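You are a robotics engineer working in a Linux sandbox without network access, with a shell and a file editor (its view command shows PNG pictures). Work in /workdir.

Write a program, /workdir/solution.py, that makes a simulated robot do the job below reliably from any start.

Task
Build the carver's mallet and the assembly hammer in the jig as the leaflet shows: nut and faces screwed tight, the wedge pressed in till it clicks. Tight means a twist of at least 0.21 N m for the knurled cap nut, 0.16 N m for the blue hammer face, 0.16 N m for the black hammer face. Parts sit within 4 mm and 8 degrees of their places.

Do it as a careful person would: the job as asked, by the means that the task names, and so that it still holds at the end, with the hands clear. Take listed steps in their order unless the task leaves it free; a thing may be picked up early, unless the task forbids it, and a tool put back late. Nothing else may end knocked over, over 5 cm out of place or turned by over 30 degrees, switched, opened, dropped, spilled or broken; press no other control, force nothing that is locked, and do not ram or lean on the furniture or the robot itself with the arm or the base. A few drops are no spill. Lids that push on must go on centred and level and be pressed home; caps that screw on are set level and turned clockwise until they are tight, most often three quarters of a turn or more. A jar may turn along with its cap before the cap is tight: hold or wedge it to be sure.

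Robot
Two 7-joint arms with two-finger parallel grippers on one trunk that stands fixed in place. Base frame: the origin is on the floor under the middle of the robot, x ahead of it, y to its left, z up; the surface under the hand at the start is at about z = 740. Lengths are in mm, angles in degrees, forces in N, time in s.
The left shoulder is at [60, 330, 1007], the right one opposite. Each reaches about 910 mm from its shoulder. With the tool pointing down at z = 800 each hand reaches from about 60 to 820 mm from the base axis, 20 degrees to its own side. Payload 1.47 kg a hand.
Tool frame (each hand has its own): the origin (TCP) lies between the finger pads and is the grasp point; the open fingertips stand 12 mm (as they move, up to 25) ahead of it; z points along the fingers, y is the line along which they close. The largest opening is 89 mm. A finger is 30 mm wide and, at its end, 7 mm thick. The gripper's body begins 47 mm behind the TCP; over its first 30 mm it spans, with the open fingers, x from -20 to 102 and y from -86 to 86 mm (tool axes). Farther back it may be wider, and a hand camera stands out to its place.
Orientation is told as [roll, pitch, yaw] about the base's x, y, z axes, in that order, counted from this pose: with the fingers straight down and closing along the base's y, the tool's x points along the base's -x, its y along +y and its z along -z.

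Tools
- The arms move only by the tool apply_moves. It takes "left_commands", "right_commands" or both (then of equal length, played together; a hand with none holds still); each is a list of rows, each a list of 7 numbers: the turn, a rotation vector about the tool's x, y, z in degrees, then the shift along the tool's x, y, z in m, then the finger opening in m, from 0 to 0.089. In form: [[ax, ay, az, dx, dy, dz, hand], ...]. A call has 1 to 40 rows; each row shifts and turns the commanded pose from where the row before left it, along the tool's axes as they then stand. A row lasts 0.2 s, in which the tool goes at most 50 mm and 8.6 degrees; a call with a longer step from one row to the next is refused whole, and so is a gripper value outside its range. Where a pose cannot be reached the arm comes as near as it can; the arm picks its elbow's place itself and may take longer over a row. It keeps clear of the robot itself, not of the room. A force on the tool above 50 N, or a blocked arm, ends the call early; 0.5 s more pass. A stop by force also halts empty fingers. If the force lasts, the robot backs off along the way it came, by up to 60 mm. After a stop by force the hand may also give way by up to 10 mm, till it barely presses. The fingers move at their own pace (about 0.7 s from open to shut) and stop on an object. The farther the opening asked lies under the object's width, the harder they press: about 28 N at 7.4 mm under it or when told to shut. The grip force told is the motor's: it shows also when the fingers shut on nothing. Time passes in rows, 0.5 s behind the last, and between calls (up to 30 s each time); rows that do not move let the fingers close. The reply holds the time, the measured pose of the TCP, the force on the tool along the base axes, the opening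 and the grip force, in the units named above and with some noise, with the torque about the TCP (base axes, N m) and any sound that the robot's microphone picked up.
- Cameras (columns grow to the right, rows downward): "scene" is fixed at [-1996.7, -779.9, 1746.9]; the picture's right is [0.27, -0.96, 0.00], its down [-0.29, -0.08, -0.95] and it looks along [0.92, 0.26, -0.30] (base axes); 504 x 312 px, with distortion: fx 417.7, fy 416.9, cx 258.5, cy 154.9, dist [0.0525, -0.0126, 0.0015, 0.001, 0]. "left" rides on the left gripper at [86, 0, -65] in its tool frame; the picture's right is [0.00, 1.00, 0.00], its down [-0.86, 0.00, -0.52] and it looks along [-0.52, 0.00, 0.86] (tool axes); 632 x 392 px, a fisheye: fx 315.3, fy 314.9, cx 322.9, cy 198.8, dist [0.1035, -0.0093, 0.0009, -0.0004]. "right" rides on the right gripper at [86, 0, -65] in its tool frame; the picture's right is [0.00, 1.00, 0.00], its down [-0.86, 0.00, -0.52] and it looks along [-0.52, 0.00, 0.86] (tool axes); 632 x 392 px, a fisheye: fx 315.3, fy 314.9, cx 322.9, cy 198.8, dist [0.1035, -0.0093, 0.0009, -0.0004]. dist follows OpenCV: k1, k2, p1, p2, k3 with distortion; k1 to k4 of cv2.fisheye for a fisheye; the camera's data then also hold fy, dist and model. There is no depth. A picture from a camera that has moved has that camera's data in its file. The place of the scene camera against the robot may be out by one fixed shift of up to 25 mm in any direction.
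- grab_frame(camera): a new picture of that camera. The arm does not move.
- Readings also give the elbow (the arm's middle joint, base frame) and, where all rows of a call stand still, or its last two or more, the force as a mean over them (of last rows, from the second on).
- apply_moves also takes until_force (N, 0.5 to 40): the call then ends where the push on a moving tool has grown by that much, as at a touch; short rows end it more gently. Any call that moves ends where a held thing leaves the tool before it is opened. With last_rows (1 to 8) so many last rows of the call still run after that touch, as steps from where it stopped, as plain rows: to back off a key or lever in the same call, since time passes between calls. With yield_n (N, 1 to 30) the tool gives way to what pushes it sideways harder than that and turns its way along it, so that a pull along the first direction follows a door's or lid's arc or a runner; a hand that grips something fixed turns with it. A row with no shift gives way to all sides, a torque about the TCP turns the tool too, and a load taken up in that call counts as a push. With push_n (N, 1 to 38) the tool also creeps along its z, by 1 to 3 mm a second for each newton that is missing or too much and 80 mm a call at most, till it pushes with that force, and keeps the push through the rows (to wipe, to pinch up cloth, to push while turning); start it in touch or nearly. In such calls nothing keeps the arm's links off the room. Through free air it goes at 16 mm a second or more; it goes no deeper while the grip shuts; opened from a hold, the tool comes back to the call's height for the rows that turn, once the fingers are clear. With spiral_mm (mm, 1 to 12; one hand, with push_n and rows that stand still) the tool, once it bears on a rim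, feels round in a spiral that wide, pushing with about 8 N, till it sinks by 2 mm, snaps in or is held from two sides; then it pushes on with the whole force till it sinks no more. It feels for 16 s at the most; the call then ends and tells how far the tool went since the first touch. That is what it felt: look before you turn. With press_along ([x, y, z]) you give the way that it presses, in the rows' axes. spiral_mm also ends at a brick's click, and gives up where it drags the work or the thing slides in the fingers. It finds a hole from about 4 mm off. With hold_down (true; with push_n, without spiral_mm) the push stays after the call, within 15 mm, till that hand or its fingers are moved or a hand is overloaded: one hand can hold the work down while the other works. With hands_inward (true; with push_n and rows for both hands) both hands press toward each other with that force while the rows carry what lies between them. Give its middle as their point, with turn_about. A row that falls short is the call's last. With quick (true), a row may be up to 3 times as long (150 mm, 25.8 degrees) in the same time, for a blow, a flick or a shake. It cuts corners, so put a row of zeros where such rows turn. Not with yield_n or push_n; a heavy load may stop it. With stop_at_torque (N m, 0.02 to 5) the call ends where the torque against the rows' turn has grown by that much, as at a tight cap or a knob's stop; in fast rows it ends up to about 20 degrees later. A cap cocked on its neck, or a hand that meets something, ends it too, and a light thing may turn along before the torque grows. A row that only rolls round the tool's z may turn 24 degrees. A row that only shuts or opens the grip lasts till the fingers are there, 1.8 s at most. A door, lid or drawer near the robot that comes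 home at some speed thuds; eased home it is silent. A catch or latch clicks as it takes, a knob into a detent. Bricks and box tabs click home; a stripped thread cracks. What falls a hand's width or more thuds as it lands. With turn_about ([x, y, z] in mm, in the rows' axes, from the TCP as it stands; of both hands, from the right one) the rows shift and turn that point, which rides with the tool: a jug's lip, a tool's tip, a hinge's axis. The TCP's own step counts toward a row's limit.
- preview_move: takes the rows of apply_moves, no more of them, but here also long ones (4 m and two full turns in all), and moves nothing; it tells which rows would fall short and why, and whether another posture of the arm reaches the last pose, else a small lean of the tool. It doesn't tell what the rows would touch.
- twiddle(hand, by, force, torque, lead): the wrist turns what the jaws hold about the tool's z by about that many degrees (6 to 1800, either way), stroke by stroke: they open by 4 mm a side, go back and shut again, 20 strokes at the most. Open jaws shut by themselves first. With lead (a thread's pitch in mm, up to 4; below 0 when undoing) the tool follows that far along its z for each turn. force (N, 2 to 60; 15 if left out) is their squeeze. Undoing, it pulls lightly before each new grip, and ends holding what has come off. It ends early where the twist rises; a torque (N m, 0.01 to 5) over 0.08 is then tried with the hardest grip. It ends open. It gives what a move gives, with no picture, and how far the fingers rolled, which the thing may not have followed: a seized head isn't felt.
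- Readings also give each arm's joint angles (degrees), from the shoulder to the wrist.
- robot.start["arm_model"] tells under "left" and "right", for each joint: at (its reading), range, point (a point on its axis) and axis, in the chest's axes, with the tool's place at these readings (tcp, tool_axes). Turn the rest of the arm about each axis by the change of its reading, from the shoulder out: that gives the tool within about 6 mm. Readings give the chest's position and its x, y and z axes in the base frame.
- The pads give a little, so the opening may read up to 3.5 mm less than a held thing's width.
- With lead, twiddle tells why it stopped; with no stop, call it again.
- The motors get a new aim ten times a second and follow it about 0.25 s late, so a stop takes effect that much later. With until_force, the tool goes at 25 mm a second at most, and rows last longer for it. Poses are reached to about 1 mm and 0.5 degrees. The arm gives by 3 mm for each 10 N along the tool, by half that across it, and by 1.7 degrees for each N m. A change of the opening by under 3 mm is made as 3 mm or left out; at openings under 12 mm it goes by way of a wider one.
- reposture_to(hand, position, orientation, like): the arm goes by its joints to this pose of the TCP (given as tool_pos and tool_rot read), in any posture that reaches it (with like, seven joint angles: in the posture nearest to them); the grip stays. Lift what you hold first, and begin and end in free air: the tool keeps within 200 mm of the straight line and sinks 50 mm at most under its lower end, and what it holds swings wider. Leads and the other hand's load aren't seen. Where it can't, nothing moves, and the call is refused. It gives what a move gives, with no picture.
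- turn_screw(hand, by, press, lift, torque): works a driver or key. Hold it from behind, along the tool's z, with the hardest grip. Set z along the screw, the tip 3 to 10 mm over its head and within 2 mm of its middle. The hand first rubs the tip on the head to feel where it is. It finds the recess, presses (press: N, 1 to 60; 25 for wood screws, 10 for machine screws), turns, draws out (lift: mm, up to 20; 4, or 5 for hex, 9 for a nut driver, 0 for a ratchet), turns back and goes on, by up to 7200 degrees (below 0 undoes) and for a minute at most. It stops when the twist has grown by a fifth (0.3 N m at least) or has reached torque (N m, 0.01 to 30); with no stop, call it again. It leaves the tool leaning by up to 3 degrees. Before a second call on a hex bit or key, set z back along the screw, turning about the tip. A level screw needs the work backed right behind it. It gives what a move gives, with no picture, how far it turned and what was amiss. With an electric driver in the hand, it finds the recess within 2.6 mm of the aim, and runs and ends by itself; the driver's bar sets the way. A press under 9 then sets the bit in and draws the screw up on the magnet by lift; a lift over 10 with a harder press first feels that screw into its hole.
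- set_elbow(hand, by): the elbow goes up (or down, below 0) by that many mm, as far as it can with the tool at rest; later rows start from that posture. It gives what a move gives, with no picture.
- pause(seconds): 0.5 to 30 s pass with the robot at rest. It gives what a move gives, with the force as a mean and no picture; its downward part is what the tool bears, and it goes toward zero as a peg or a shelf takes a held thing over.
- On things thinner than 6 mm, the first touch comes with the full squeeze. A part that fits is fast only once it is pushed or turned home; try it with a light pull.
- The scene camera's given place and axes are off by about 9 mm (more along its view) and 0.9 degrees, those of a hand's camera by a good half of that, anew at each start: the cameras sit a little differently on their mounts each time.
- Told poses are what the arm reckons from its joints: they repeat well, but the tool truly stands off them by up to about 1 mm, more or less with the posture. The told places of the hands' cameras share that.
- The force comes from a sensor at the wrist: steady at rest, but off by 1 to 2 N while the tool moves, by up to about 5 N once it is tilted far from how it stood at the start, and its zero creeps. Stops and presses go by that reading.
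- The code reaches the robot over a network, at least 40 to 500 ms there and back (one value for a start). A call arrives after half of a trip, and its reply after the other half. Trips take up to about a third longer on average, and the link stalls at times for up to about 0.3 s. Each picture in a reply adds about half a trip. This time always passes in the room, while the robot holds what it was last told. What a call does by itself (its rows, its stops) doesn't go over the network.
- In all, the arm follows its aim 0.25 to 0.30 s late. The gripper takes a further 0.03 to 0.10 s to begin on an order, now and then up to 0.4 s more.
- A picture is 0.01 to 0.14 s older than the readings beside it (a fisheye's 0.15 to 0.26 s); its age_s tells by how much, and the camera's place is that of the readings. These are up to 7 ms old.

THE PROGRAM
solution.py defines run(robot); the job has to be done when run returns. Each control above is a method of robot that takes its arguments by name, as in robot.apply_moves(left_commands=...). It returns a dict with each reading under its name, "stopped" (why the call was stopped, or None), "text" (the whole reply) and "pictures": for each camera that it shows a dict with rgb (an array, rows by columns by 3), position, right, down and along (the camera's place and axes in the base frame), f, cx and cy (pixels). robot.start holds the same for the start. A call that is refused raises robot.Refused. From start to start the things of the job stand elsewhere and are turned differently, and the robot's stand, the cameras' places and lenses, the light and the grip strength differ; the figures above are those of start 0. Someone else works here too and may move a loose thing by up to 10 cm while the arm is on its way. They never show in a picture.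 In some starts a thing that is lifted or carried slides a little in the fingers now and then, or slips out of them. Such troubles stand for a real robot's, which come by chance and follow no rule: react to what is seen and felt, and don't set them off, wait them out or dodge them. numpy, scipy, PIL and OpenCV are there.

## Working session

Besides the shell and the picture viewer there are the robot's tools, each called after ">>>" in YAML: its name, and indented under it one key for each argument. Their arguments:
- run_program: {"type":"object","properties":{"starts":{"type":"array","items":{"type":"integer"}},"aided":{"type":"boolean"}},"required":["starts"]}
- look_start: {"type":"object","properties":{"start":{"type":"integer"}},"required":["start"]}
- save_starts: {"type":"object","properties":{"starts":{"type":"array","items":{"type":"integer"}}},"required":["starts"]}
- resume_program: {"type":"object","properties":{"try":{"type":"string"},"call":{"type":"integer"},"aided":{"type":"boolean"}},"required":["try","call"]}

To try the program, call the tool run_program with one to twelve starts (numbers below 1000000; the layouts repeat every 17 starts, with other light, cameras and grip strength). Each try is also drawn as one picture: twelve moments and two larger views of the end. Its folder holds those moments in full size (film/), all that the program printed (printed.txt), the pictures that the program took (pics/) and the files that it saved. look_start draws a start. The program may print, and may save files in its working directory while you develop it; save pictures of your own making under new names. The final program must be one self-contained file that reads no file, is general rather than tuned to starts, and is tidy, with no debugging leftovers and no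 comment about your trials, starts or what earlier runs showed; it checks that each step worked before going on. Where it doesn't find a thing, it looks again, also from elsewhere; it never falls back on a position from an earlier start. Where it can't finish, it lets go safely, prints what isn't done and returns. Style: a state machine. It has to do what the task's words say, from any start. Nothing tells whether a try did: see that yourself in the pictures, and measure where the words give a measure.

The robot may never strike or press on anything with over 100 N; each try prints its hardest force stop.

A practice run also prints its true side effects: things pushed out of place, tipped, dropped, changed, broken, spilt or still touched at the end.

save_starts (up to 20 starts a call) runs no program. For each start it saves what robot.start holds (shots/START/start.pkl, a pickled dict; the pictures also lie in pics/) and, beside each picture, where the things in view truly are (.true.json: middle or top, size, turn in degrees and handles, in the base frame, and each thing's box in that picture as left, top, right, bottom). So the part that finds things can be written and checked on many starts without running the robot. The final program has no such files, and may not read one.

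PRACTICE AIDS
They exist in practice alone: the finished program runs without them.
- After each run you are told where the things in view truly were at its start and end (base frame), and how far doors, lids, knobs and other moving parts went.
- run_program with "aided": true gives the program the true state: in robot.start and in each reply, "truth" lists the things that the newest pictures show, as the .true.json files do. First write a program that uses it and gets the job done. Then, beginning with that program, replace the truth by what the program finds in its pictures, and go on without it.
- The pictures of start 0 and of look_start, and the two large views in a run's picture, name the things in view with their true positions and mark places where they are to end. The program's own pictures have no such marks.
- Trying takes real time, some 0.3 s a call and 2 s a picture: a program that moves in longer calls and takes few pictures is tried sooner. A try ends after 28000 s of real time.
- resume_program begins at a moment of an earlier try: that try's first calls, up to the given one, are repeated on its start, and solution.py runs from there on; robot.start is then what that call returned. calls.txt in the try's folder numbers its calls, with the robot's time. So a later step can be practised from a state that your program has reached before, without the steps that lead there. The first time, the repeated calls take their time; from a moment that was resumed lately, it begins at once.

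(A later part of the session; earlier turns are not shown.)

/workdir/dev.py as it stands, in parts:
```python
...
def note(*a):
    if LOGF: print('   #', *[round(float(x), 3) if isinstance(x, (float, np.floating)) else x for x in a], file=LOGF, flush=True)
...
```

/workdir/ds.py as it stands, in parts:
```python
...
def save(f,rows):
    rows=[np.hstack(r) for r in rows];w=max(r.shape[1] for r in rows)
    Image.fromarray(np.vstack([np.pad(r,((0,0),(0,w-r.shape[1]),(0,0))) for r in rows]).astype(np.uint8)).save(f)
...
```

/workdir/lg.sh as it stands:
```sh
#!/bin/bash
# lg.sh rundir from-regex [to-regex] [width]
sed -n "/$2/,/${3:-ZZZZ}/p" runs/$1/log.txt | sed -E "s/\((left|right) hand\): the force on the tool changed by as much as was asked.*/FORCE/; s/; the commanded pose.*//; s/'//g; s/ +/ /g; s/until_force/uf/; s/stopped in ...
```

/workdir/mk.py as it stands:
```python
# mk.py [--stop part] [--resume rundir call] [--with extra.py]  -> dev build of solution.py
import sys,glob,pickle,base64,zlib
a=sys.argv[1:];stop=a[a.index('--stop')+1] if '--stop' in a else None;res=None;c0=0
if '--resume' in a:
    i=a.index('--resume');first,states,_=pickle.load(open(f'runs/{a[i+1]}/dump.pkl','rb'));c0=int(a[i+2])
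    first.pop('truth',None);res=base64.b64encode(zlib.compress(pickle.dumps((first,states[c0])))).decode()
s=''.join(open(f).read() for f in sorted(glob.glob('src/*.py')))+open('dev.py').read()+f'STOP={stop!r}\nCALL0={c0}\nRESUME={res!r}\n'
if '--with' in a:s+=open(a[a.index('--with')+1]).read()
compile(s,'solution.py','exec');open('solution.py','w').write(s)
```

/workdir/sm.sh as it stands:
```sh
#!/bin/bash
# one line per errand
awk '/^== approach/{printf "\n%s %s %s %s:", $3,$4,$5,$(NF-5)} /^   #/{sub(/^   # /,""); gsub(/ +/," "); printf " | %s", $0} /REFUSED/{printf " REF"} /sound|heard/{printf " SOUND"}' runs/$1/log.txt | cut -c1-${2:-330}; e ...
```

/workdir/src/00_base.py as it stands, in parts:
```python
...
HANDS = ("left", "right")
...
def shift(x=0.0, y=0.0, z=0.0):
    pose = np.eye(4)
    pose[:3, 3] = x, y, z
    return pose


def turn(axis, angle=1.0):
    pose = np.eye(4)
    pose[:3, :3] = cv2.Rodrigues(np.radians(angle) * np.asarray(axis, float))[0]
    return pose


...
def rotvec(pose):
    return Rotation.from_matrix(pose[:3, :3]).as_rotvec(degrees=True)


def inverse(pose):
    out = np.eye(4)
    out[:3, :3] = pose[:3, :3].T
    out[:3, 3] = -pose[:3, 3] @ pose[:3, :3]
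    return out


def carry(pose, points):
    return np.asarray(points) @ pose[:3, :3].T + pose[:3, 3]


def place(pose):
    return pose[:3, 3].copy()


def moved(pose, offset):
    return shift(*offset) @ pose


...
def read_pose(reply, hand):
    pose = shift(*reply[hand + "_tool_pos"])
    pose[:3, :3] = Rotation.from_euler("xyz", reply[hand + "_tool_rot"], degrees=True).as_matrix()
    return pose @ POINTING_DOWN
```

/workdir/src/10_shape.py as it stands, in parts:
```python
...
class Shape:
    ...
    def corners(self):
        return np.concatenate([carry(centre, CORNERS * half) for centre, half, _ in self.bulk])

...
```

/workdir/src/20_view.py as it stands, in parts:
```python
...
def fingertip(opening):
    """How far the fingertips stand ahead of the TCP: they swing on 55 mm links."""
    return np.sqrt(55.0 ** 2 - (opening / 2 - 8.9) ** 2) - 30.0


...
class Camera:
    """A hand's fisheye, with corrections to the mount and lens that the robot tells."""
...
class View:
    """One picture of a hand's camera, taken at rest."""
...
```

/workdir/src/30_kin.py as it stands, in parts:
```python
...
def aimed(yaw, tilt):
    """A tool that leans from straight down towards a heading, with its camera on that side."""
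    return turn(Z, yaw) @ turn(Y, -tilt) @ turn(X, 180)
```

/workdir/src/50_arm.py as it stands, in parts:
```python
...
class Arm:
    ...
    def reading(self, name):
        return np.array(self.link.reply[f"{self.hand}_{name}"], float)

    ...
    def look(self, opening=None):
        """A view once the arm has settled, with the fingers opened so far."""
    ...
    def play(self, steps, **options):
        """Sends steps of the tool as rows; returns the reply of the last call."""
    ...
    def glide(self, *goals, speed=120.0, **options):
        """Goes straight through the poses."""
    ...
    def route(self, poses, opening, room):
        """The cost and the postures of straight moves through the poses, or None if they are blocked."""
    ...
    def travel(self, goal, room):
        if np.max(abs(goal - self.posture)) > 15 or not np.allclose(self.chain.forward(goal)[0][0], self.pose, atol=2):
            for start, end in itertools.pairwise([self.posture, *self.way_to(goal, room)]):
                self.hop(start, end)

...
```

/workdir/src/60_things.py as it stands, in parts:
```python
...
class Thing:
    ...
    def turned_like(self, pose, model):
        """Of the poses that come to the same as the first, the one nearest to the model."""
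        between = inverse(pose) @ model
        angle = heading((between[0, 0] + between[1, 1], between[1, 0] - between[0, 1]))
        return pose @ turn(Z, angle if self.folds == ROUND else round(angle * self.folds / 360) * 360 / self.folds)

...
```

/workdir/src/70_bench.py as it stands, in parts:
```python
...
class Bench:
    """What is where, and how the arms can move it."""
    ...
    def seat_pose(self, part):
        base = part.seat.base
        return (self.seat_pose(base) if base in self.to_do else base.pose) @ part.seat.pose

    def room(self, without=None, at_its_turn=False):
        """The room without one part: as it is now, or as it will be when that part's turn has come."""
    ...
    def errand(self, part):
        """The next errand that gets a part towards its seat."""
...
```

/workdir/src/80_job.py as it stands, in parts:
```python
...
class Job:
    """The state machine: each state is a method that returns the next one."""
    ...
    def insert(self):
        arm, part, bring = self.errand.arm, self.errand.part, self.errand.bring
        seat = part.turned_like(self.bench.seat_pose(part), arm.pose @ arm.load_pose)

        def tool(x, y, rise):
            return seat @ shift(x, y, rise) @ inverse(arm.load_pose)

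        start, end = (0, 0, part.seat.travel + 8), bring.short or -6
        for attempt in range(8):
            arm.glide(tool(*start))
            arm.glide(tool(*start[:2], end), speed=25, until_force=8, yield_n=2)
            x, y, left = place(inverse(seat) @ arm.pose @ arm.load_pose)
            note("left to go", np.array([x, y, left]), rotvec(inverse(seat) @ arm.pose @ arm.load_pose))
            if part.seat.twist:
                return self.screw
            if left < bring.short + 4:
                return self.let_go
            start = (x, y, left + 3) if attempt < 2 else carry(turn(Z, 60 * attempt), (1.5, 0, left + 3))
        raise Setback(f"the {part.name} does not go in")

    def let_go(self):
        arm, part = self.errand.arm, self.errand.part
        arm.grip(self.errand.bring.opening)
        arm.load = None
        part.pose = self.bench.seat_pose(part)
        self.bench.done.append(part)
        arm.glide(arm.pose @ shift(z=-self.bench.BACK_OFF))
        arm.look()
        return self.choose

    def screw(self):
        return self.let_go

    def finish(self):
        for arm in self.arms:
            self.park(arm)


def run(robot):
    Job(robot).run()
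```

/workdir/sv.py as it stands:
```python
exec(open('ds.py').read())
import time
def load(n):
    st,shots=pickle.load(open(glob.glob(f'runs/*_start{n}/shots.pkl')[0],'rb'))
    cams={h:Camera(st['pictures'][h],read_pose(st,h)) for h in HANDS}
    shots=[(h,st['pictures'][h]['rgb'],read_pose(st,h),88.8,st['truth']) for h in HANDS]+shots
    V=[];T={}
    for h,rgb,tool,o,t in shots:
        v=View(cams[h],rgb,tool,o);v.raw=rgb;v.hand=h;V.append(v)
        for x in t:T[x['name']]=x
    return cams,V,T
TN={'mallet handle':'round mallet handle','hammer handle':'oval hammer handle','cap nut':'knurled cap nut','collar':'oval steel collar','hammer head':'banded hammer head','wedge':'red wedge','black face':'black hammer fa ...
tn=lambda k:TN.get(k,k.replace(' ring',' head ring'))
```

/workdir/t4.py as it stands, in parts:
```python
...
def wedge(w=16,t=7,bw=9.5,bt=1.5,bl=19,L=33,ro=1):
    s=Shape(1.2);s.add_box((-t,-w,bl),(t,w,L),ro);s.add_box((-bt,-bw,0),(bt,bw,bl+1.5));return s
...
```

View /workdir/runs/012_start4/film.png

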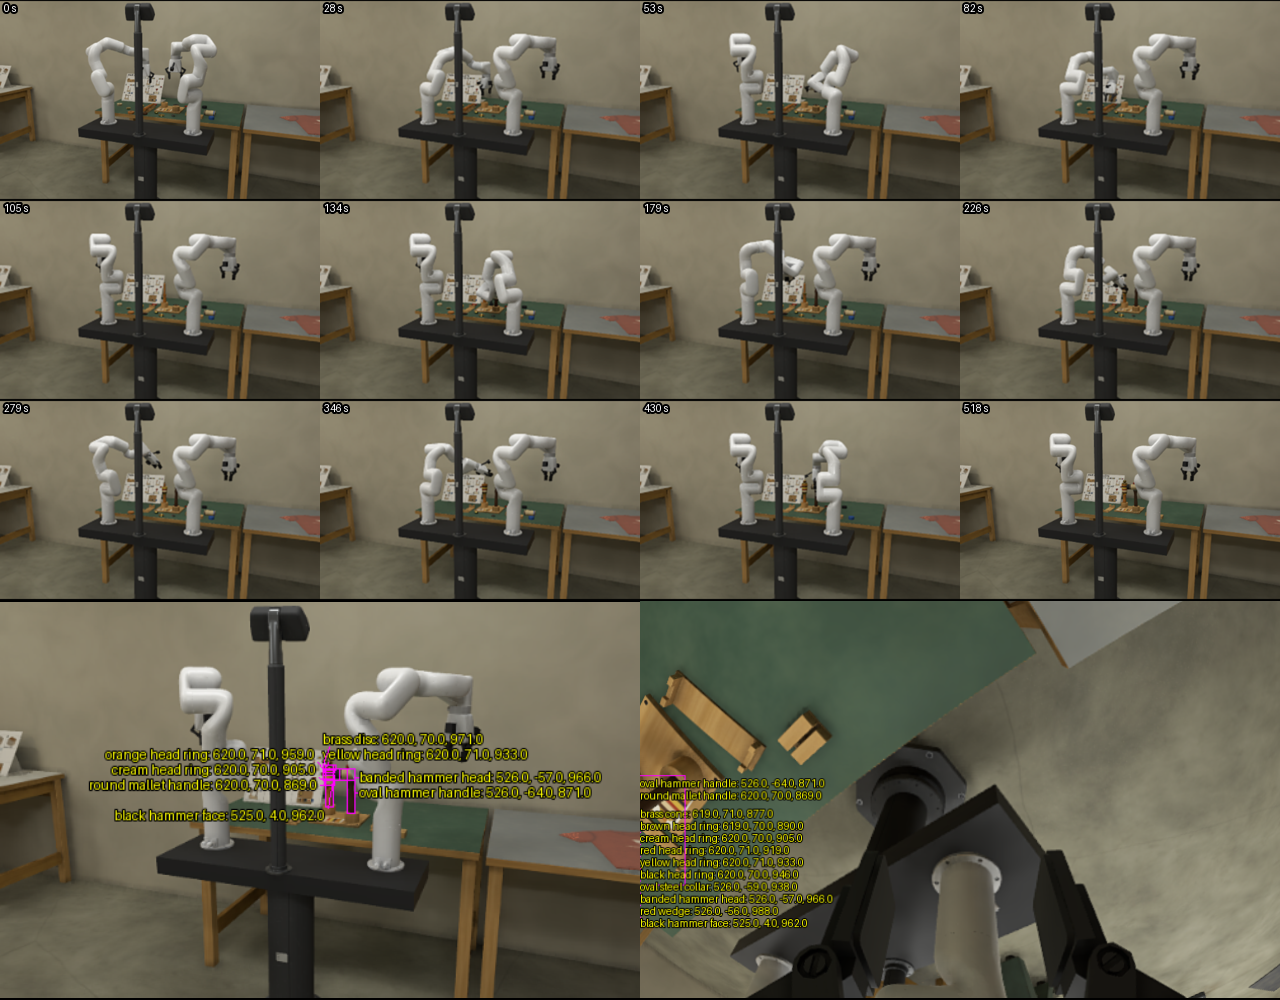

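```bash
cd /workdir
grep -E "^== (insert|screw|let_go|choose)" runs/012_start4/log.txt | tail -22 | cut -c1-80 | tr '\n' ';'
cat > x3.py <<'E'
def screw(self):
    arm, part, bring, grip = self.errand.arm, self.errand.part, self.errand.bring, self.errand.grip
    seat = part.turned_like(self.bench.seat_pose(part), arm.pose @ arm.load_pose)
    axis = arm.load_pose[:3, 2]; about = place(arm.load_pose).tolist()
    def wrench():
        p = arm.pose @ arm.load_pose; f = arm.reading('contact_force')
        return np.r_[f @ seat[:3, :3], (arm.reading('moment') + np.cross(place(arm.pose) - place(p), f) / 1000) @ p[:3, 2]]
    def left(t):
        d = inverse(seat) @ arm.pose @ arm.load_pose; note(t, place(d), rotvec(d), wrench())
    def spin(angle, step=8, **k):
        n = int(np.ceil(abs(angle) / step)); return arm.play([turn(axis, -angle / n)] * n, turn_about=about, **k)
    left('start'); note(bring.stroke)
    for k in range(14):
        r = spin(bring.stroke, push_n=3, press_along=(-axis).tolist(), stop_at_torque=0.12); left('turned')
        if r['stopped']: break
        arm.grip(bring.opening); left('open')
        spin(-bring.stroke); arm.grip(grip.width - 10); left('shut')
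    for k in range(12):
        spin(4); left('more')
    arm.grip(bring.opening); left('open'); arm.look()
Job.screw = screw
E
python3 mk.py --resume 012_start4 $(grep "== screw cap" runs/012_start4/log.txt | head -1 | awk '{print $(NF-2)}') --with x3.py
```

```text
== choose  after call 232 cpu 14;== insert cap nut left tilt 0 after call 243 cpu 15;== screw cap nut left tilt 0 after call 245 cpu 15;== let_go cap nut left tilt 0 after call 245 cpu 15;== choose  after call 249 cpu 15;== insert collar right tilt 45 after call 260 cpu 15;== let_go collar right tilt 45 after call 262 cpu 15;== choose  after call 266 cpu 15;== insert hammer head right tilt 0 after call 277 cpu 16;== let_go hammer head right tilt 0 after call 279 cpu 16;== choose  after call 283 cpu 16;== insert wedge right tilt 90 after call 295 cpu 16;== let_go wedge right tilt 90 after call 297 cpu 16;== choose  after call 301 cpu 16;== insert black face right tilt 45 after call 314 cpu 17;== screw black face right tilt 45 after call 316 cpu 17;== let_go black face right tilt 45 after call 316 cpu 17;== choose  after call 320 cpu 17;== insert blue face right tilt 0 after call 332 cpu 17;== screw blue face right tilt 0 after call 334 cpu 17;== let_go blue face right tilt 0 after call 334 cpu 17;== choose  after call 338 cpu 17;
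```

>>> resume_program:
  try: "012_start4"
  call: 245
  aided: true

```text
start 4: the program ran to its end; ended at 579 s after 71 calls; force stops 0; side effects: none; picture: runs/013_start4/film.png
truly, at the start (base frame, mm): round mallet handle middle [522.0, 180.0, 770.0], turned -91.0 degrees; brass cone middle [463.0, 363.0, 747.0], turned -113.0 degrees; brown head ring middle [362.0, 159.0, 746.0], turned 15.0 degrees; cream head ring middle [559.0, 506.0, 749.0], turned -112.0 degrees; red head ring middle [688.0, 197.0, 745.0], turned 68.0 degrees; yellow head ring middle [574.0, 289.0, 749.0], turned 59.0 degrees; black head ring middle [736.0, -8.0, 745.0], turned -11.0 degrees; orange head ring middle [347.0, 281.0, 748.0], turned -4.0 degrees; brass disc middle [372.0, 11.0, 744.0], turned -16.0 degrees; oval hammer handle middle [552.0, -185.0, 767.0], turned -81.0 degrees; oval steel collar middle [388.0, -87.0, 746.0], turned -135.0 degrees; banded hammer head middle [521.0, -367.0, 762.0], turned 12.0 degrees; knurled cap nut middle [421.0, 75.0, 750.0], turned 94.0 degrees; red wedge middle [717.0, -116.0, 747.0], turned 115.0 degrees; blue hammer face middle [425.0, -398.0, 752.0], turned -132.0 degrees; black hammer face middle [743.0, -281.0, 752.0], turned -128.0 degrees
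truly, at the end (base frame, mm): round mallet handle middle [620.0, 70.0, 869.0], turned 176.0 degrees; brass cone middle [620.0, 70.0, 877.0], turned 168.0 degrees; brown head ring middle [620.0, 70.0, 890.0], turned 28.0 degrees; cream head ring middle [620.0, 70.0, 905.0], turned -70.0 degrees; red head ring middle [620.0, 70.0, 919.0], turned 125.0 degrees; yellow head ring middle [620.0, 70.0, 933.0], turned 131.0 degrees; black head ring middle [620.0, 70.0, 947.0], turned 118.0 degrees; orange head ring middle [620.0, 70.0, 960.0], turned 121.0 degrees; brass disc middle [620.0, 70.0, 972.0], turned -173.0 degrees; oval hammer handle middle [525.0, -69.0, 870.0], turned -88.0 degrees; oval steel collar middle [388.0, -87.0, 746.0], turned -135.0 degrees; banded hammer head middle [521.0, -367.0, 762.0], turned 12.0 degrees; knurled cap nut middle [620.0, 70.0, 986.0], turned -135.0 degrees; red wedge middle [717.0, -116.0, 747.0], turned 115.0 degrees; blue hammer face middle [425.0, -398.0, 752.0], turned -132.0 degrees; black hammer face middle [743.0, -281.0, 752.0], turned -128.0 degrees
```

```bash
cd /workdir; ./lg.sh 013_start4 "== screw" ZZZ 230 | grep -vE "^[0-9]+ [0-9.]+ apply l [0-9]+ \[.* o [0-9.]+ [0-9.]+ $" | cut -c1-200 | head -90
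```

```text
== screw cap nut left tilt 0 after call 245 cpu 1
 # start [-0.39 -0.8 8.71] [-0.3 -0.06 -0. ] [-0.31 0.74 0.3 0.03]
 # 200
246 374.5 apply l 25 {push_n: 3, stop_at_torque: 0.12} [620.7, 70.7, 1010.1] F [-0.8, 0.1, 2.5] M [-0.03, -0.08, 0.02] o 31.6 27.4 
 # turned [ 0.18 -0.22 7.91] [ -0.11 0.13 160.1 ] [-0.31 0.75 2.5 0.02]
 # open [-0.17 -0.2 6.91] [ -0.11 0.13 160.1 ] [-0.38 0.47 -0. 0.02]
 # shut [ 0.26 -0.49 6.71] [-0.3 0.14 0.1 ] [-0.21 0.57 0.5 0.02]
250 387.8 apply l 25 {push_n: 3, stop_at_torque: 0.12} [620.4, 70.5, 1008.4] F [-0.9, 0.0, 3.5] M [0.0, -0.03, 0.04] o 32.1 25.3 
 # turned [-0.24 -0.07 6.21] [ 0.2 0.22 159.8 ] [-0.45 0.79 3.5 0.04]
 # open [-0.24 -0.08 4.11] [ 0.2 0.21 159.7 ] [-0.29 0.3 0.1 0.02]
 # shut [-0.21 -0.74 4.61] [-0.2 0.04 0.1 ] [-0.09 0.76 0.3 0.03]
254 401.6 apply l 25 {push_n: 3, stop_at_torque: 0.12} [620.5, 70.3, 1006.1] F [-0.6, -0.2, 2.6] M [0.03, -0.08, 0.03] o 31.6 27.9 
 # turned [-0.29 -0.19 3.91] [ 0.01 -0.04 160. ] [-0.47 0.43 2.6 0.03]
 # open [-0.19 -0.37 2.81] [ 0.01 -0.04 160. ] [-0.08 0.53 0.1 0.02]
 # shut [-0.47 -0.26 2.9 ] [-0.2 0.24 0. ] [-0.3 0.52 0.3 0.03]
258 414.9 apply l 25 {push_n: 3, stop_at_torque: 0.12} [620.7, 70.3, 1004.3] F [-0.8, 0.1, 2.7] M [-0.03, -0.05, 0.04] o 32.1 25.4 
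 # turned [-0.24 -0.4 2.11] [ 0.17 0.08 159.8 ] [-0.31 0.75 2.7 0.04]
 # open [ 0.07 -0.34 1.01] [ 0.17 0.08 159.8 ] [-0.21 0.57 -0. 0.02]
 # shut [-0.55 -0.37 1.11] [-0.2 0.04 -0.1 ] [-0.16 0.48 0.2 0.03]
262 428.1 apply l 25 {push_n: 3, stop_at_torque: 0.12} [620.7, 70.3, 1002.6] F [-0.9, 0.1, 2.4] M [-0.01, 0.04, 0.03] o 32.1 27.1 
 # turned [-0.09 -0.4 0.41] [ -0.27 0.01 159.9 ] [-0.36 0.83 2.4 0.03]
 # open [ 0.08 -0.31 -1.19] [ -0.27 0.01 159.9 ] [-0.25 0.43 -0.2 0.03]
 # shut [-0.09 -0.38 -1.2 ] [-0.1 0.14 0.1 ] [-0.22 0.79 0.3 0.02]
266 441.6 apply l 25 {push_n: 3, stop_at_torque: 0.12} [621.0, 70.0, 1000.3] F [-1.8, 0.1, 4.7] M [0.03, 0.06, 0.06] o 31.6 25.5 
 # turned [-0.32 -0.72 -1.89] [ 0.12 -0.2 159.8 ] [-0.81 1.62 4.7 0.06]
 # open [-0.37 -0.64 -2.09] [ 0.12 -0.2 159.7 ] [-0.3 0.52 -0. 0.03]
 # shut [-0.27 -0.31 -1.69] [-0.1 -0.06 0. ] [-0.31 0.75 2.4 0.02]
270 456.4 apply l 25 {push_n: 3, stop_at_torque: 0.12} [620.7, 70.4, 1000.0] F [-0.9, 0.2, 2.8] M [-0.04, -0.09, 0.06] o 31.6 24.9 
 # turned [-0.09 -0.33 -2.19] [ 0.01 -0.04 159.9 ] [-0.28 0.89 2.8 0.06]
 # open [-0.25 0.16 -3.09] [ 0.01 -0.04 159.9 ] [-0.09 0.76 1.1 0.03]
 # shut [ 0.2 -0.78 -1.79] [-0.2 -0.06 0.1 ] [-0.1 0.99 3.1 0.02]
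274 471.1 apply l 25 {push_n: 3, stop_at_torque: 0.12} [620.7, 70.0, 1000.3] F [-0.6, 0.1, 3.1] M [-0.07, 0.0, 0.06] o 32.1 25.6 
 # turned [-0.44 -0.53 -1.89] [ 0.01 -0.04 159.9 ] [-0.21 0.58 3.1 0.06]
 # open [-0.41 -0.24 -2.69] [ 0.15 -0.06 159.8 ] [-0.11 0.4 1.1 0.02]
 # shut [-0.04 -0.43 -1.49] [-0. 0.14 -0. ] [-0.28 0.89 3.1 0.02]
278 487.1 apply l 25 {push_n: 3, stop_at_torque: 0.12} [620.7, 70.5, 1000.4] F [-0.8, -0.1, 3.1] M [-0.03, -0.1, 0.06] o 32.1 27.6 
 # turned [-0.02 -0.32 -1.79] [ 0.03 0.1 159.8 ] [-0.49 0.65 3.1 0.06]
 # open [ 0.23 0.05 -2.79] [ 0.03 0.1 160. ] [-0.3 0.53 2.6 0.01]
 # shut [ 0.24 -0.78 0.71] [-0.4 -0.26 -0. ] [0.45 0.62 6. 0.03]
282 500.5 apply l 25 {push_n: 3, stop_at_torque: 0.12} [620.6, 70.8, 1002.1] F [-1.4, 0.1, 3.3] M [0.12, 0.06, 0.04] o 31.6 25.4 
 # turned [ 0.1 -0.05 -0.09] [ 0.31 0.05 159.8 ] [-0.61 1.27 3.3 0.04]
 # open [-0.09 0.07 -1.39] [ 0.31 0.05 159.8 ] [ 0.01 0.58 -0. 0.02]
 # shut [-0.39 -0.62 -0.79] [-0. 0.14 -0. ] [-0.05 0.89 0.4 0.01]
286 513.9 apply l 25 {push_n: 3, stop_at_torque: 0.12} [620.7, 70.1, 1000.5] F [-1.0, 0.2, 2.9] M [-0.08, -0.04, 0.03] o 31.6 25.8 
 # turned [-0.4 -0.46 -1.69] [ 0.15 -0.06 159.8 ] [-0.33 0.97 2.9 0.03]
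 # open [-0.22 -0.36 -2.59] [ 0.15 -0.06 159.8 ] [0.05 0.72 0.7 0.01]
 # shut [-0.32 -0.45 -1.29] [-0.4 0.04 0.2 ] [-0.09 0.76 2.5 0.01]
290 528.3 apply l 25 {push_n: 3, stop_at_torque: 0.12} [621.0, 70.8, 1000.4] F [-1.3, 0.0, 3.1] M [-0.07, -0.03, 0.04] o 32.1 27.1 
 # turned [ 0.42 -0.34 -1.79] [ -0.02 -0.18 160. ] [-0.65 1.13 3.1 0.04]
 # open [ 0.25 -0.45 -2.49] [ -0.02 -0.18 160. ] [-0. 0.81 0.9 0.01]
 # shut [ 0.09 -0.6 -1.19] [-0.3 0.14 0. ] [-0.14 0.85 2.5 0.01]
294 543.1 apply l 25 {push_n: 3, stop_at_torque: 0.12} [620.8, 69.9, 1000.4] F [-1.1, 0.1, 3.4] M [-0.02, -0.05, 0.04] o 31.6 25.9 
 # turned [-0.51 -0.6 -1.79] [ 0.12 -0.2 159.9 ] [-0.46 1.01 3.4 0.04]
 # open [-0.28 -0.59 -2.39] [ 0.12 -0.2 159.8 ] [-0.04 0.67 1.5 0. ]
 # shut [ 0.55 -0.71 -1.29] [-0.3 0.04 0. ] [ 0.26 0.96 3.5 -0. ]
298 559.0 apply l 25 {push_n: 3, stop_at_torque: 0.12} [620.4, 70.0, 1000.8] F [-1.7, -0.4, 3.5] M [-0.07, 0.08, 0.05] o 31.6 26.8 
 # turned [-0.68 -0.23 -1.39] [ 0.29 -0.09 160.1 ] [-1.2 1.28 3.5 0.05]
 # open [ 0.5 -0.02 -2.29] [ 0.03 0.1 159.9 ] [-0.23 0.8 1. 0.02]
 # shut [ 0.12 -0.28 -1.4 ] [-0.2 0.24 0. ] [-0.08 0.54 2.7 -0. ]
 # more [ 0.26 -0.4 -1.39] [-0.19 0.04 -3.9 ] [-0.16 0.49 2.8 0.03]
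 # more [ 0.17 -0.48 -1.39] [-0.19 0.04 -7.8 ] [0.11 0.41 2.7 0.03]
 # more [ 0.15 -0.56 -1.39] [ -0.28 0.05 -11.7 ] [0.01 0.59 2.8 0.03]
 # more [ 0.08 -0.5 -1.39] [ -0.28 0.05 -15.8 ] [0.11 0.41 2.6 0.07]
 # more [-0.16 -0.54 -1.39] [ -0.27 0.06 -20. ] [0.28 0.51 2.8 0.04]
 # more [-0.17 -0.57 -1.39] [ -0.26 0.06 -23.9 ] [-0.1 0.18 2.9 0.03]
 # more [-0.24 -0.51 -1.39] [ -0.26 0.06 -28.1 ] [-0.07 0.31 2.8 0.02]
 # more [-0.26 -0.53 -1.39] [ -0.25 0.07 -32. ] [-0.03 0.45 2.8 0.03]
 # more [-0.29 -0.55 -1.39] [ -0.24 0.07 -35.9 ] [0.07 0.28 2.9 0.03]
 # more [-0.41 -0.57 -1.39] [ -0.27 -0.02 -39.8 ] [0.38 0.34 3. 0.02]
 # more [-0.17 -0.24 -1.39] [ -0.45 0.06 -44.2 ] [-0.28 0.08 3.1 0.04]
 # more [ 0.09 -0.98 -1.29] [ -0.26 -0.01 -47.9 ] [-0.36 0.03 2.9 0.03]
 # open [ 0.01 -0.45 -2.69] [ -0.26 -0.01 -47.9 ] [-0.2 0.35 0.2 0.02]
315 578.6 pause l [620.0, 70.0, 999.8] F [-0.3, 0.1, 0.0] M [-0.03, -0.05, 0.01] o 41.2 0.1 
316 pic left view 0
```

```bash
cd /workdir && grep -hE "sound|heard" runs/012_start*/log.txt | cut -c100-260
python3 - <<'E'
s=open('src/80_job.py').read()
a=s.index("    def let_go(self):")
b=s.index("    def finish(self):")
s=s[:a]+'''    def let_go(self):
        arm, part = self.errand.arm, self.errand.part
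        arm.grip(self.errand.bring.opening)
        arm.load = None
        part.pose = self.bench.seat_pose(part)
        self.bench.done.append(part)
        arm.glide(arm.pose @ shift(z=-self.bench.BACK_OFF))
        arm.look()
        return self.press if part.seat.clicks else self.choose

    def press(self):
        arm, part = self.errand.arm, self.errand.part
        top = carry(part.pose, np.max(part.shape.corners()[:, 2]) * Z)
        tool = shift(*top) @ aimed(0, 0) @ shift(z=-fingertip(0))
        hover = moved(tool, 50 * Z)
        arm.travel(arm.route([hover], 0, self.bench.room())[1][0], self.bench.room())
        arm.look(0)
        arm.glide(moved(tool, 20 * Z), moved(tool, -3 * Z), speed=25, until_force=3)
        note("touch", place(arm.pose) - place(tool))
        reply = arm.glide(moved(arm.pose, -20 * Z), speed=5, until_force=32)
        note("pressed", place(arm.pose) - place(tool), {k: v for k, v in reply.items() if 'sound' in k})
        arm.glide(hover)
        arm.look(60)
        return self.choose

    def screw(self):
        return self.let_go

'''+s[b:]
s=s.replace("start, end = (0, 0, part.seat.travel + 8), bring.short or -6","start, end = (0, 0, part.seat.travel + 8), bring.short or -25")
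open('src/80_job.py','w').write(s)
E
cat > x3.py <<'E'
def screw(self):
    arm, part, bring, grip = self.errand.arm, self.errand.part, self.errand.bring, self.errand.grip
    seat = part.turned_like(self.bench.seat_pose(part), arm.pose @ arm.load_pose)
    axis = arm.load_pose[:3, 2]; about = place(arm.load_pose).tolist()
    def wrench():
        p = arm.pose @ arm.load_pose; f = arm.reading('contact_force')
        return np.r_[f, (arm.reading('moment') + np.cross(place(arm.pose) - place(p), f) / 1000) @ p[:3, 2]]
    def left(t):
        d = arm.pose @ arm.load_pose; note(t, place(d) - place(seat), np.degrees(np.cross(seat[:3, 2], d[:3, 2])), round(rotvec(inverse(seat) @ d)[2]), wrench())
    def spin(angle, step=8, **k):
        n = int(np.ceil(abs(angle) / step)); return arm.play([turn(axis, -angle / n)] * n, turn_about=about, **k)
    left('start'); note(bring.stroke)
    for k in range(25):
        r = spin(bring.stroke, push_n=3, press_along=(-axis).tolist(), stop_at_torque=0.1, **(dict(yield_n=2) if 'black' in part.name else {})); left('turned')
        if r['stopped']: break
        p = arm.pose @ arm.load_pose
        arm.grip(bring.opening)
        if k == 0: left('open')
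        arm.glide(*[p @ turn(Z, a) @ inverse(arm.load_pose) for a in np.linspace(0, bring.stroke, int(bring.stroke / 6.5) + 2)[1:]]); arm.grip(grip.width - 10)
        if k < 2: left('shut')
    for k in range(10):
        spin(3); left('more')
    arm.grip(bring.opening); left('open'); arm.look()
    return self.let_go
Job.screw = screw
E
python3 mk.py --resume 012_start4 297 --with x3.py
```

```text
4 -28  -1 122  -1  86   0] heard: thud, thud
eard: thud
rd: thud
```

>>> resume_program:
  try: "012_start4"
  call: 297
  aided: true

```text
start 4: the program ran to its end; ended at 578 s after 88 calls; force stops 0; side effects: hammer blue on the floor; picture: runs/014_start4/film.png
truly, at the start (base frame, mm): round mallet handle middle [522.0, 180.0, 770.0], turned -91.0 degrees; brass cone middle [463.0, 363.0, 747.0], turned -113.0 degrees; brown head ring middle [362.0, 159.0, 746.0], turned 15.0 degrees; cream head ring middle [559.0, 506.0, 749.0], turned -112.0 degrees; red head ring middle [688.0, 197.0, 745.0], turned 68.0 degrees; yellow head ring middle [574.0, 289.0, 749.0], turned 59.0 degrees; black head ring middle [736.0, -8.0, 745.0], turned -11.0 degrees; orange head ring middle [347.0, 281.0, 748.0], turned -4.0 degrees; brass disc middle [372.0, 11.0, 744.0], turned -16.0 degrees; oval hammer handle middle [552.0, -185.0, 767.0], turned -81.0 degrees; oval steel collar middle [388.0, -87.0, 746.0], turned -135.0 degrees; banded hammer head middle [521.0, -367.0, 762.0], turned 12.0 degrees; knurled cap nut middle [421.0, 75.0, 750.0], turned 94.0 degrees; red wedge middle [717.0, -116.0, 747.0], turned 115.0 degrees; blue hammer face middle [425.0, -398.0, 752.0], turned -132.0 degrees; black hammer face middle [743.0, -281.0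, 752.0], turned -128.0 degrees
truly, at the end (base frame, mm): round mallet handle middle [620.0, 70.0, 869.0], turned 156.0 degrees; brass cone middle [619.0, 71.0, 877.0], turned 96.0 degrees; brown head ring middle [619.0, 70.0, 890.0], turned -44.0 degrees; cream head ring middle [620.0, 70.0, 905.0], turned -142.0 degrees; red head ring middle [620.0, 70.0, 919.0], turned 54.0 degrees; yellow head ring middle [620.0, 70.0, 933.0], turned 60.0 degrees; black head ring middle [620.0, 71.0, 946.0], turned 49.0 degrees; orange head ring middle [619.0, 71.0, 959.0], turned 56.0 degrees; brass disc middle [620.0, 71.0, 971.0], turned 59.0 degrees; oval hammer handle middle [528.0, -63.0, 871.0], turned -87.0 degrees; oval steel collar middle [530.0, -59.0, 938.0], turned 94.0 degrees; banded hammer head middle [531.0, -57.0, 966.0], turned -114.0 degrees; knurled cap nut middle [620.0, 70.0, 993.0], turned -175.0 degrees; red wedge middle [531.0, -56.0, 987.0], turned 93.0 degrees; blue hammer face middle [-104.0, -2762.0, 23.0], turned -22.0 degrees; black hammer face middle [523.0, 3.0, 963.0], turned 174.0 degrees
```

```bash
cd /workdir; ./lg.sh 014_start4 "== press" "== choose" 230; ./lg.sh 014_start4 "== insert black" ZZZ 330 | grep -E "#|STOP|sound|==" | cut -c1-260 | head -90
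```

```text
== press wedge right tilt 90 after call 301 cpu 0
302 452.4 repos r [390.9, -69.9, 1176.6] F [0.4, 0.8, 2.1] M [-0.02, 0.35, -0.13] o 42.0 0.1 q [ 21 -9 52 139 83 -72 -44]
303 456.3 repos r [524.6, -70.6, 1077.2] F [-0.1, 0.2, 0.1] M [-0.04, -0.02, -0.02] o 42.0 0.1 q [23 11 7 86 -1 84 30]
304 457.5 apply r 1 [524.4, -70.6, 1076.8] F [-0.1, 0.1, 0.1] M [-0.02, -0.02, -0.01] o 0.0 22.8 
305 pic right view 1
306 460.7 apply r 12 {uf: 3} [525.1, -69.2, 1028.1] F [0.1, -0.1, 0.9] M [-0.02, 0.01, -0.02] o 0.0 23.2 STOP 12 FORCE
 # touch [0.46 0.86 1.37]
307 465.6 apply r 21 {uf: 32} [527.8, -68.0, 1026.7] F [-0.5, -0.9, 26.3] M [-0.05, 0.17, -0.01] o 0.0 21.8 heard: snap
 # pressed [ 3.16 2.06 -0.03] {}
308 466.8 apply r 3 [522.6, -70.8, 1056.4] F [0.1, 0.1, -0.3] M [-0.02, 0.0, -0.03] o 0.0 22.3 
309 468.0 apply r 1 [522.4, -71.0, 1057.0] F [0.0, -0.1, 0.3] M [-0.01, -0.01, -0.02] o 60.1 0.1 
310 pic right view 2
== choose after call 310 cpu 0
== insert black face right tilt 45 after call 323 cpu 2
325 490.1 apply r 9 {uf: 8, yield_n: 2} [520.9, 1.8, 974.0] F [0.6, -0.9, 3.4] M [0.25, 0.1, -0.01] o 45.6 23.8 STOP 7 FORCE
 # left to go [-3.14 1.15 -3.25] [-0.4 -0.14 -0.14]
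== screw black face right tilt 45 after call 325 cpu 2
 # start [-1.93 -3.25 2.74] [0.03 0. 0.42] 0 [ 0.6 -0.9 3.4 0.11]
 # 120
326 491.6 apply r 15 {push_n: 3, stop_at_torque: 0.1, yield_n: 2} [517.6, 1.0, 973.0] F [0.5, -0.2, 3.7] M [0.25, 0.19, 0.01] o 45.6 24.1 STOP 5 (right hand): the torque grew by the amount asked
 # turned [-3.08 -3.99 2.57] [0.61 0. 0.45] -26 [ 0.5 -0.2 3.7 0.2]
 # more [-2.87 -4.29 2.57] [0.6 0. 0.43] -29 [0.2 1.2 2.6 0.29]
 # more [-3.07 -4.09 2.52] [0.68 0. 0.44] -31 [0.6 0.2 1.9 0.31]
 # more [-3.2 -4.39 2.69] [0.74 0. 0.43] -34 [0.3 1. 2. 0.32]
 # more [-2.72 -4.09 2.74] [0.75 0. 0.38] -38 [0.1 0.2 2. 0.34]
 # more [-2.83 -4.29 2.65] [0.75 0. 0.44] -40 [0.2 1.4 2.3 0.35]
 # more [-2.84 -4.2 2.6 ] [0.73 0. 0.32] -43 [0.5 0.4 2. 0.35]
 # more [-3.06 -4.29 2.53] [0.78 0. 0.39] -46 [0.3 0.9 2.5 0.37]
 # more [-3.42 -4.3 2.4 ] [0.77 0. 0.4 ] -50 [0.7 0.8 2.3 0.37]
 # more [-2.75 -4. 2.38] [0.89 0. 0.32] -52 [0.4 0.9 1.2 0.37]
 # more [-3.04 -3.9 2.35] [0.91 0. 0.33] -55 [0.5 1.2 1.8 0.39]
 # open [-2.73 -4.52 2.72] [0.43 0. 0.34] -56 [ 1. -0.9 2.6 0.33]
== let_go black face right tilt 45 after call 339 cpu 2
== choose after call 343 cpu 2
== approach blue face right tilt 0 after call 343 cpu 2
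 # seen [ 0.9 -0.85 0. ] 0.854
== take blue face right tilt 0 after call 348 cpu 3
 # load [-0.03 -0.05 -0.05] [-0.1 0. -0. ]
== bring blue face right tilt 0 after call 351 cpu 3
 # in hand [-0.62 -0.08 -0.29] [-0.07 -0.47 -0. ] 0.828
== insert blue face right tilt 0 after call 355 cpu 3
357 526.4 apply r 9 {uf: 8, yield_n: 2} [526.8, -135.7, 966.3] F [-0.7, 0.9, -2.6] M [0.21, -0.01, -0.16] o 46.1 26.0 STOP 8 FORCE
 # left to go [ 2.16 -0.92 -5.5 ] [-0.28 -0.31 0.1 ]
== screw blue face right tilt 0 after call 357 cpu 3
 # start [2.32 5.5 0.28] [-0.08 -0. -0.41] 0 [-0.7 0.9 -2.6 0.01]
 # 200
 # turned [3.6 6. 1.16] [-0.2 -0. -0.89] 160 [-1.1 -3.2 -0.5 0.02]
 # open [3.35 5. 1.06] [-0.2 -0. -0.99] 160 [-0.9 2.7 -1.8 0.01]
 # shut [ 2.36 10.4 0.2 ] [ 0.17 0. -0.26] 0 [-0.8 2.9 -1.7 0.01]
 # turned [ 2.88 18.9 -0.39] [-0.29 -0. -0.41] 160 [-1.5 -2.6 -2.4 0.02]
 # shut [ 2.56 23.5 0.82] [ 0. -0. -0.26] 0 [-0.9 2.5 -1.9 0.01]
366 561.1 apply r 25 {push_n: 3, stop_at_torque: 0.1} [527.1, -117.9, 966.6] F [-2.5, 2.2, -1.4] M [0.23, 0.35, -0.13] o 45.6 25.6 STOP 2 (right hand): the torque grew by the amount asked
 # turned [ 2.57 23.3 0.5 ] [-0.26 -0. -0.3 ] -3 [-2.5 2.2 -1.4 -0.35]
 # more [ 3.26 22.7 0.62] [-0.45 -0. -0.27] -5 [-0.6 2.5 -1.8 0.03]
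 # more [ 3.97 22.2 0.46] [-0.37 -0. -0.51] -7 [ 1. 2.3 -2.1 0.41]
 # more [ 4. 22.4 0.37] [-0.56 -0. -0.36] -10 [ 1.4 1.5 -1.9 0.49]
 # more [ 3.08 22.5 0.6 ] [-0.29 -0. -0.54] -14 [ 0.3 1.9 -1.9 0.39]
 # more [ 3.02 22.6 0.7 ] [-0.29 -0. -0.63] -17 [-0.5 1.8 -1.3 0.27]
 # more [ 3.02 22.7 1.05] [-0.39 -0. -0.63] -19 [-1. 1.2 -0.9 0.29]
 # more [ 2.96 22.5 1.4 ] [-0.3 -0. -0.5] -23 [-1.3 1.8 -0.9 0.28]
 # more [ 3.15 22.3 1.69] [-0.1 -0. -0.47] -25 [-1.7 1.7 0.9 0.3]
 # more [ 3. 22.8 2.3] [-0.3 -0. -0.36] -29 [-1.9 0.9 1.9 0.09]
 # more [ 3.61 22.8 2.29] [ 0.1 0. -0.16] -32 [-2.2 1.2 2.7 0.23]
 # open [ 4.26 22.7 2.39] [ 0.1 0. -0.06] -31 [-0.8 2.8 -1.9 0. ]
== let_go blue face right tilt 0 after call 379 cpu 3
== choose after call 383 cpu 3
== finish blue face right tilt 0 after call 383 cpu 3
```

```bash
cd /workdir && cat > dv.py <<'E'
# views of a dev run
exec(open('sv.py').read())
def views(run):
    first,ST,VV=pickle.load(open(f'runs/{run}/dump.pkl','rb'));out=[]
    last=ST[max(ST)]
    cams={h:Camera(first['pictures'][h],read_pose(first,h)) for h in HANDS}
    for h,a in zip(HANDS,last['arms']):cams[h].correction=a[0]
    for d in VV:
        i=HANDS.index(d['hand']);v=View(cams[d['hand']],d['rgb'],moved(d['tool'],d['state']['arms'][i][1]-last['arms'][i][1]),d['opening']);v.raw=d['rgb'];v.d=d;v.tag=d['tag'];v.hand=d['hand'];v.call=d['call']
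        v.truth={t['name']:t for t in d['truth'] or []};v.poses=d['state']['poses'];v.load_pose=d['state']['arms'][i][4];out.append(v)
    return out
B=Bench([]);P={t.name:t for t in (B.jig,B.leaflet,B.block,*B.parts)}
def sheet(f,ims,n=3):
    ims=list(ims);save(f,[ims[k:k+n] for k in range(0,len(ims),n)])
def lab(im,t):
    im=np.ascontiguousarray(im);cv2.putText(im,str(t),(4,14),0,.45,(255,255,255),1,cv2.LINE_AA);return im
E
cat > t.py <<'E'
exec(open('dv.py').read())
V=views('014_start4');print([(k,v.call,v.tag) for k,v in enumerate(V)])
for k,v in enumerate(V):
    t=v.truth.get('banded hammer head');print(k,t)
sheet('v/a.png',[lab(V[k].raw[::-1,::-1],k) for k in (0,2,4,6,8,10)],2)
E
python3 t.py
```

```text
[(0, 301, ('let_go', 'wedge')), (1, 305, ('press', 'wedge')), (2, 310, ('press', 'wedge')), (3, 314, ('approach', 'black face')), (4, 323, ('bring', 'black face')), (5, 339, ('screw', 'black face')), (6, 343, ('let_go', 'black face')), (7, 348, ('approach', 'blue face')), (8, 355, ('bring', 'blue face')), (9, 379, ('screw', 'blue face')), (10, 383, ('let_go', 'blue face'))]
0 {'name': 'banded hammer head', 'centre': [525.0, -70.0, 966.0], 'size': [44.0, 50.0, 108.0], 'yaw': 174.0, 'tilt': 90, 'foot_top_z': [944.0, 988.0]}
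1 {'name': 'banded hammer head', 'centre': [525.0, -70.0, 966.0], 'size': [44.0, 50.0, 108.0], 'yaw': 174.0, 'tilt': 90, 'foot_top_z': [944.0, 988.0]}
2 {'name': 'banded hammer head', 'centre': [525.0, -70.0, 966.0], 'size': [44.0, 50.0, 108.0], 'yaw': 177.0, 'tilt': 90, 'foot_top_z': [944.0, 988.0]}
3 {'name': 'banded hammer head', 'centre': [525.0, -70.0, 966.0], 'size': [44.0, 50.0, 108.0], 'yaw': 177.0, 'tilt': 90, 'foot_top_z': [944.0, 988.0]}
4 {'name': 'banded hammer head', 'centre': [525.0, -70.0, 966.0], 'size': [44.0, 50.0, 108.0], 'yaw': 177.0, 'tilt': 90, 'foot_top_z': [944.0, 988.0]}
5 {'name': 'banded hammer head', 'centre': [528.0, -60.0, 966.0], 'size': [44.0, 50.0, 108.0], 'yaw': -103.0, 'tilt': 87, 'foot_top_z': [941.0, 992.0]}
6 {'name': 'banded hammer head', 'centre': [526.0, -57.0, 966.0], 'size': [44.0, 50.0, 108.0], 'yaw': -96.0, 'tilt': 87, 'foot_top_z': [941.0, 992.0]}
7 {'name': 'banded hammer head', 'centre': [526.0, -57.0, 966.0], 'size': [44.0, 50.0, 108.0], 'yaw': -96.0, 'tilt': 87, 'foot_top_z': [941.0, 992.0]}
8 {'name': 'banded hammer head', 'centre': [526.0, -57.0, 966.0], 'size': [44.0, 50.0, 108.0], 'yaw': -96.0, 'tilt': 87, 'foot_top_z': [941.0, 992.0]}
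9 {'name': 'banded hammer head', 'centre': [531.0, -57.0, 966.0], 'size': [44.0, 50.0, 108.0], 'yaw': -114.0, 'tilt': 87, 'foot_top_z': [940.0, 992.0]}
10 {'name': 'banded hammer head', 'centre': [531.0, -57.0, 966.0], 'size': [44.0, 50.0, 108.0], 'yaw': -114.0, 'tilt': 87, 'foot_top_z': [940.0, 992.0]}
```

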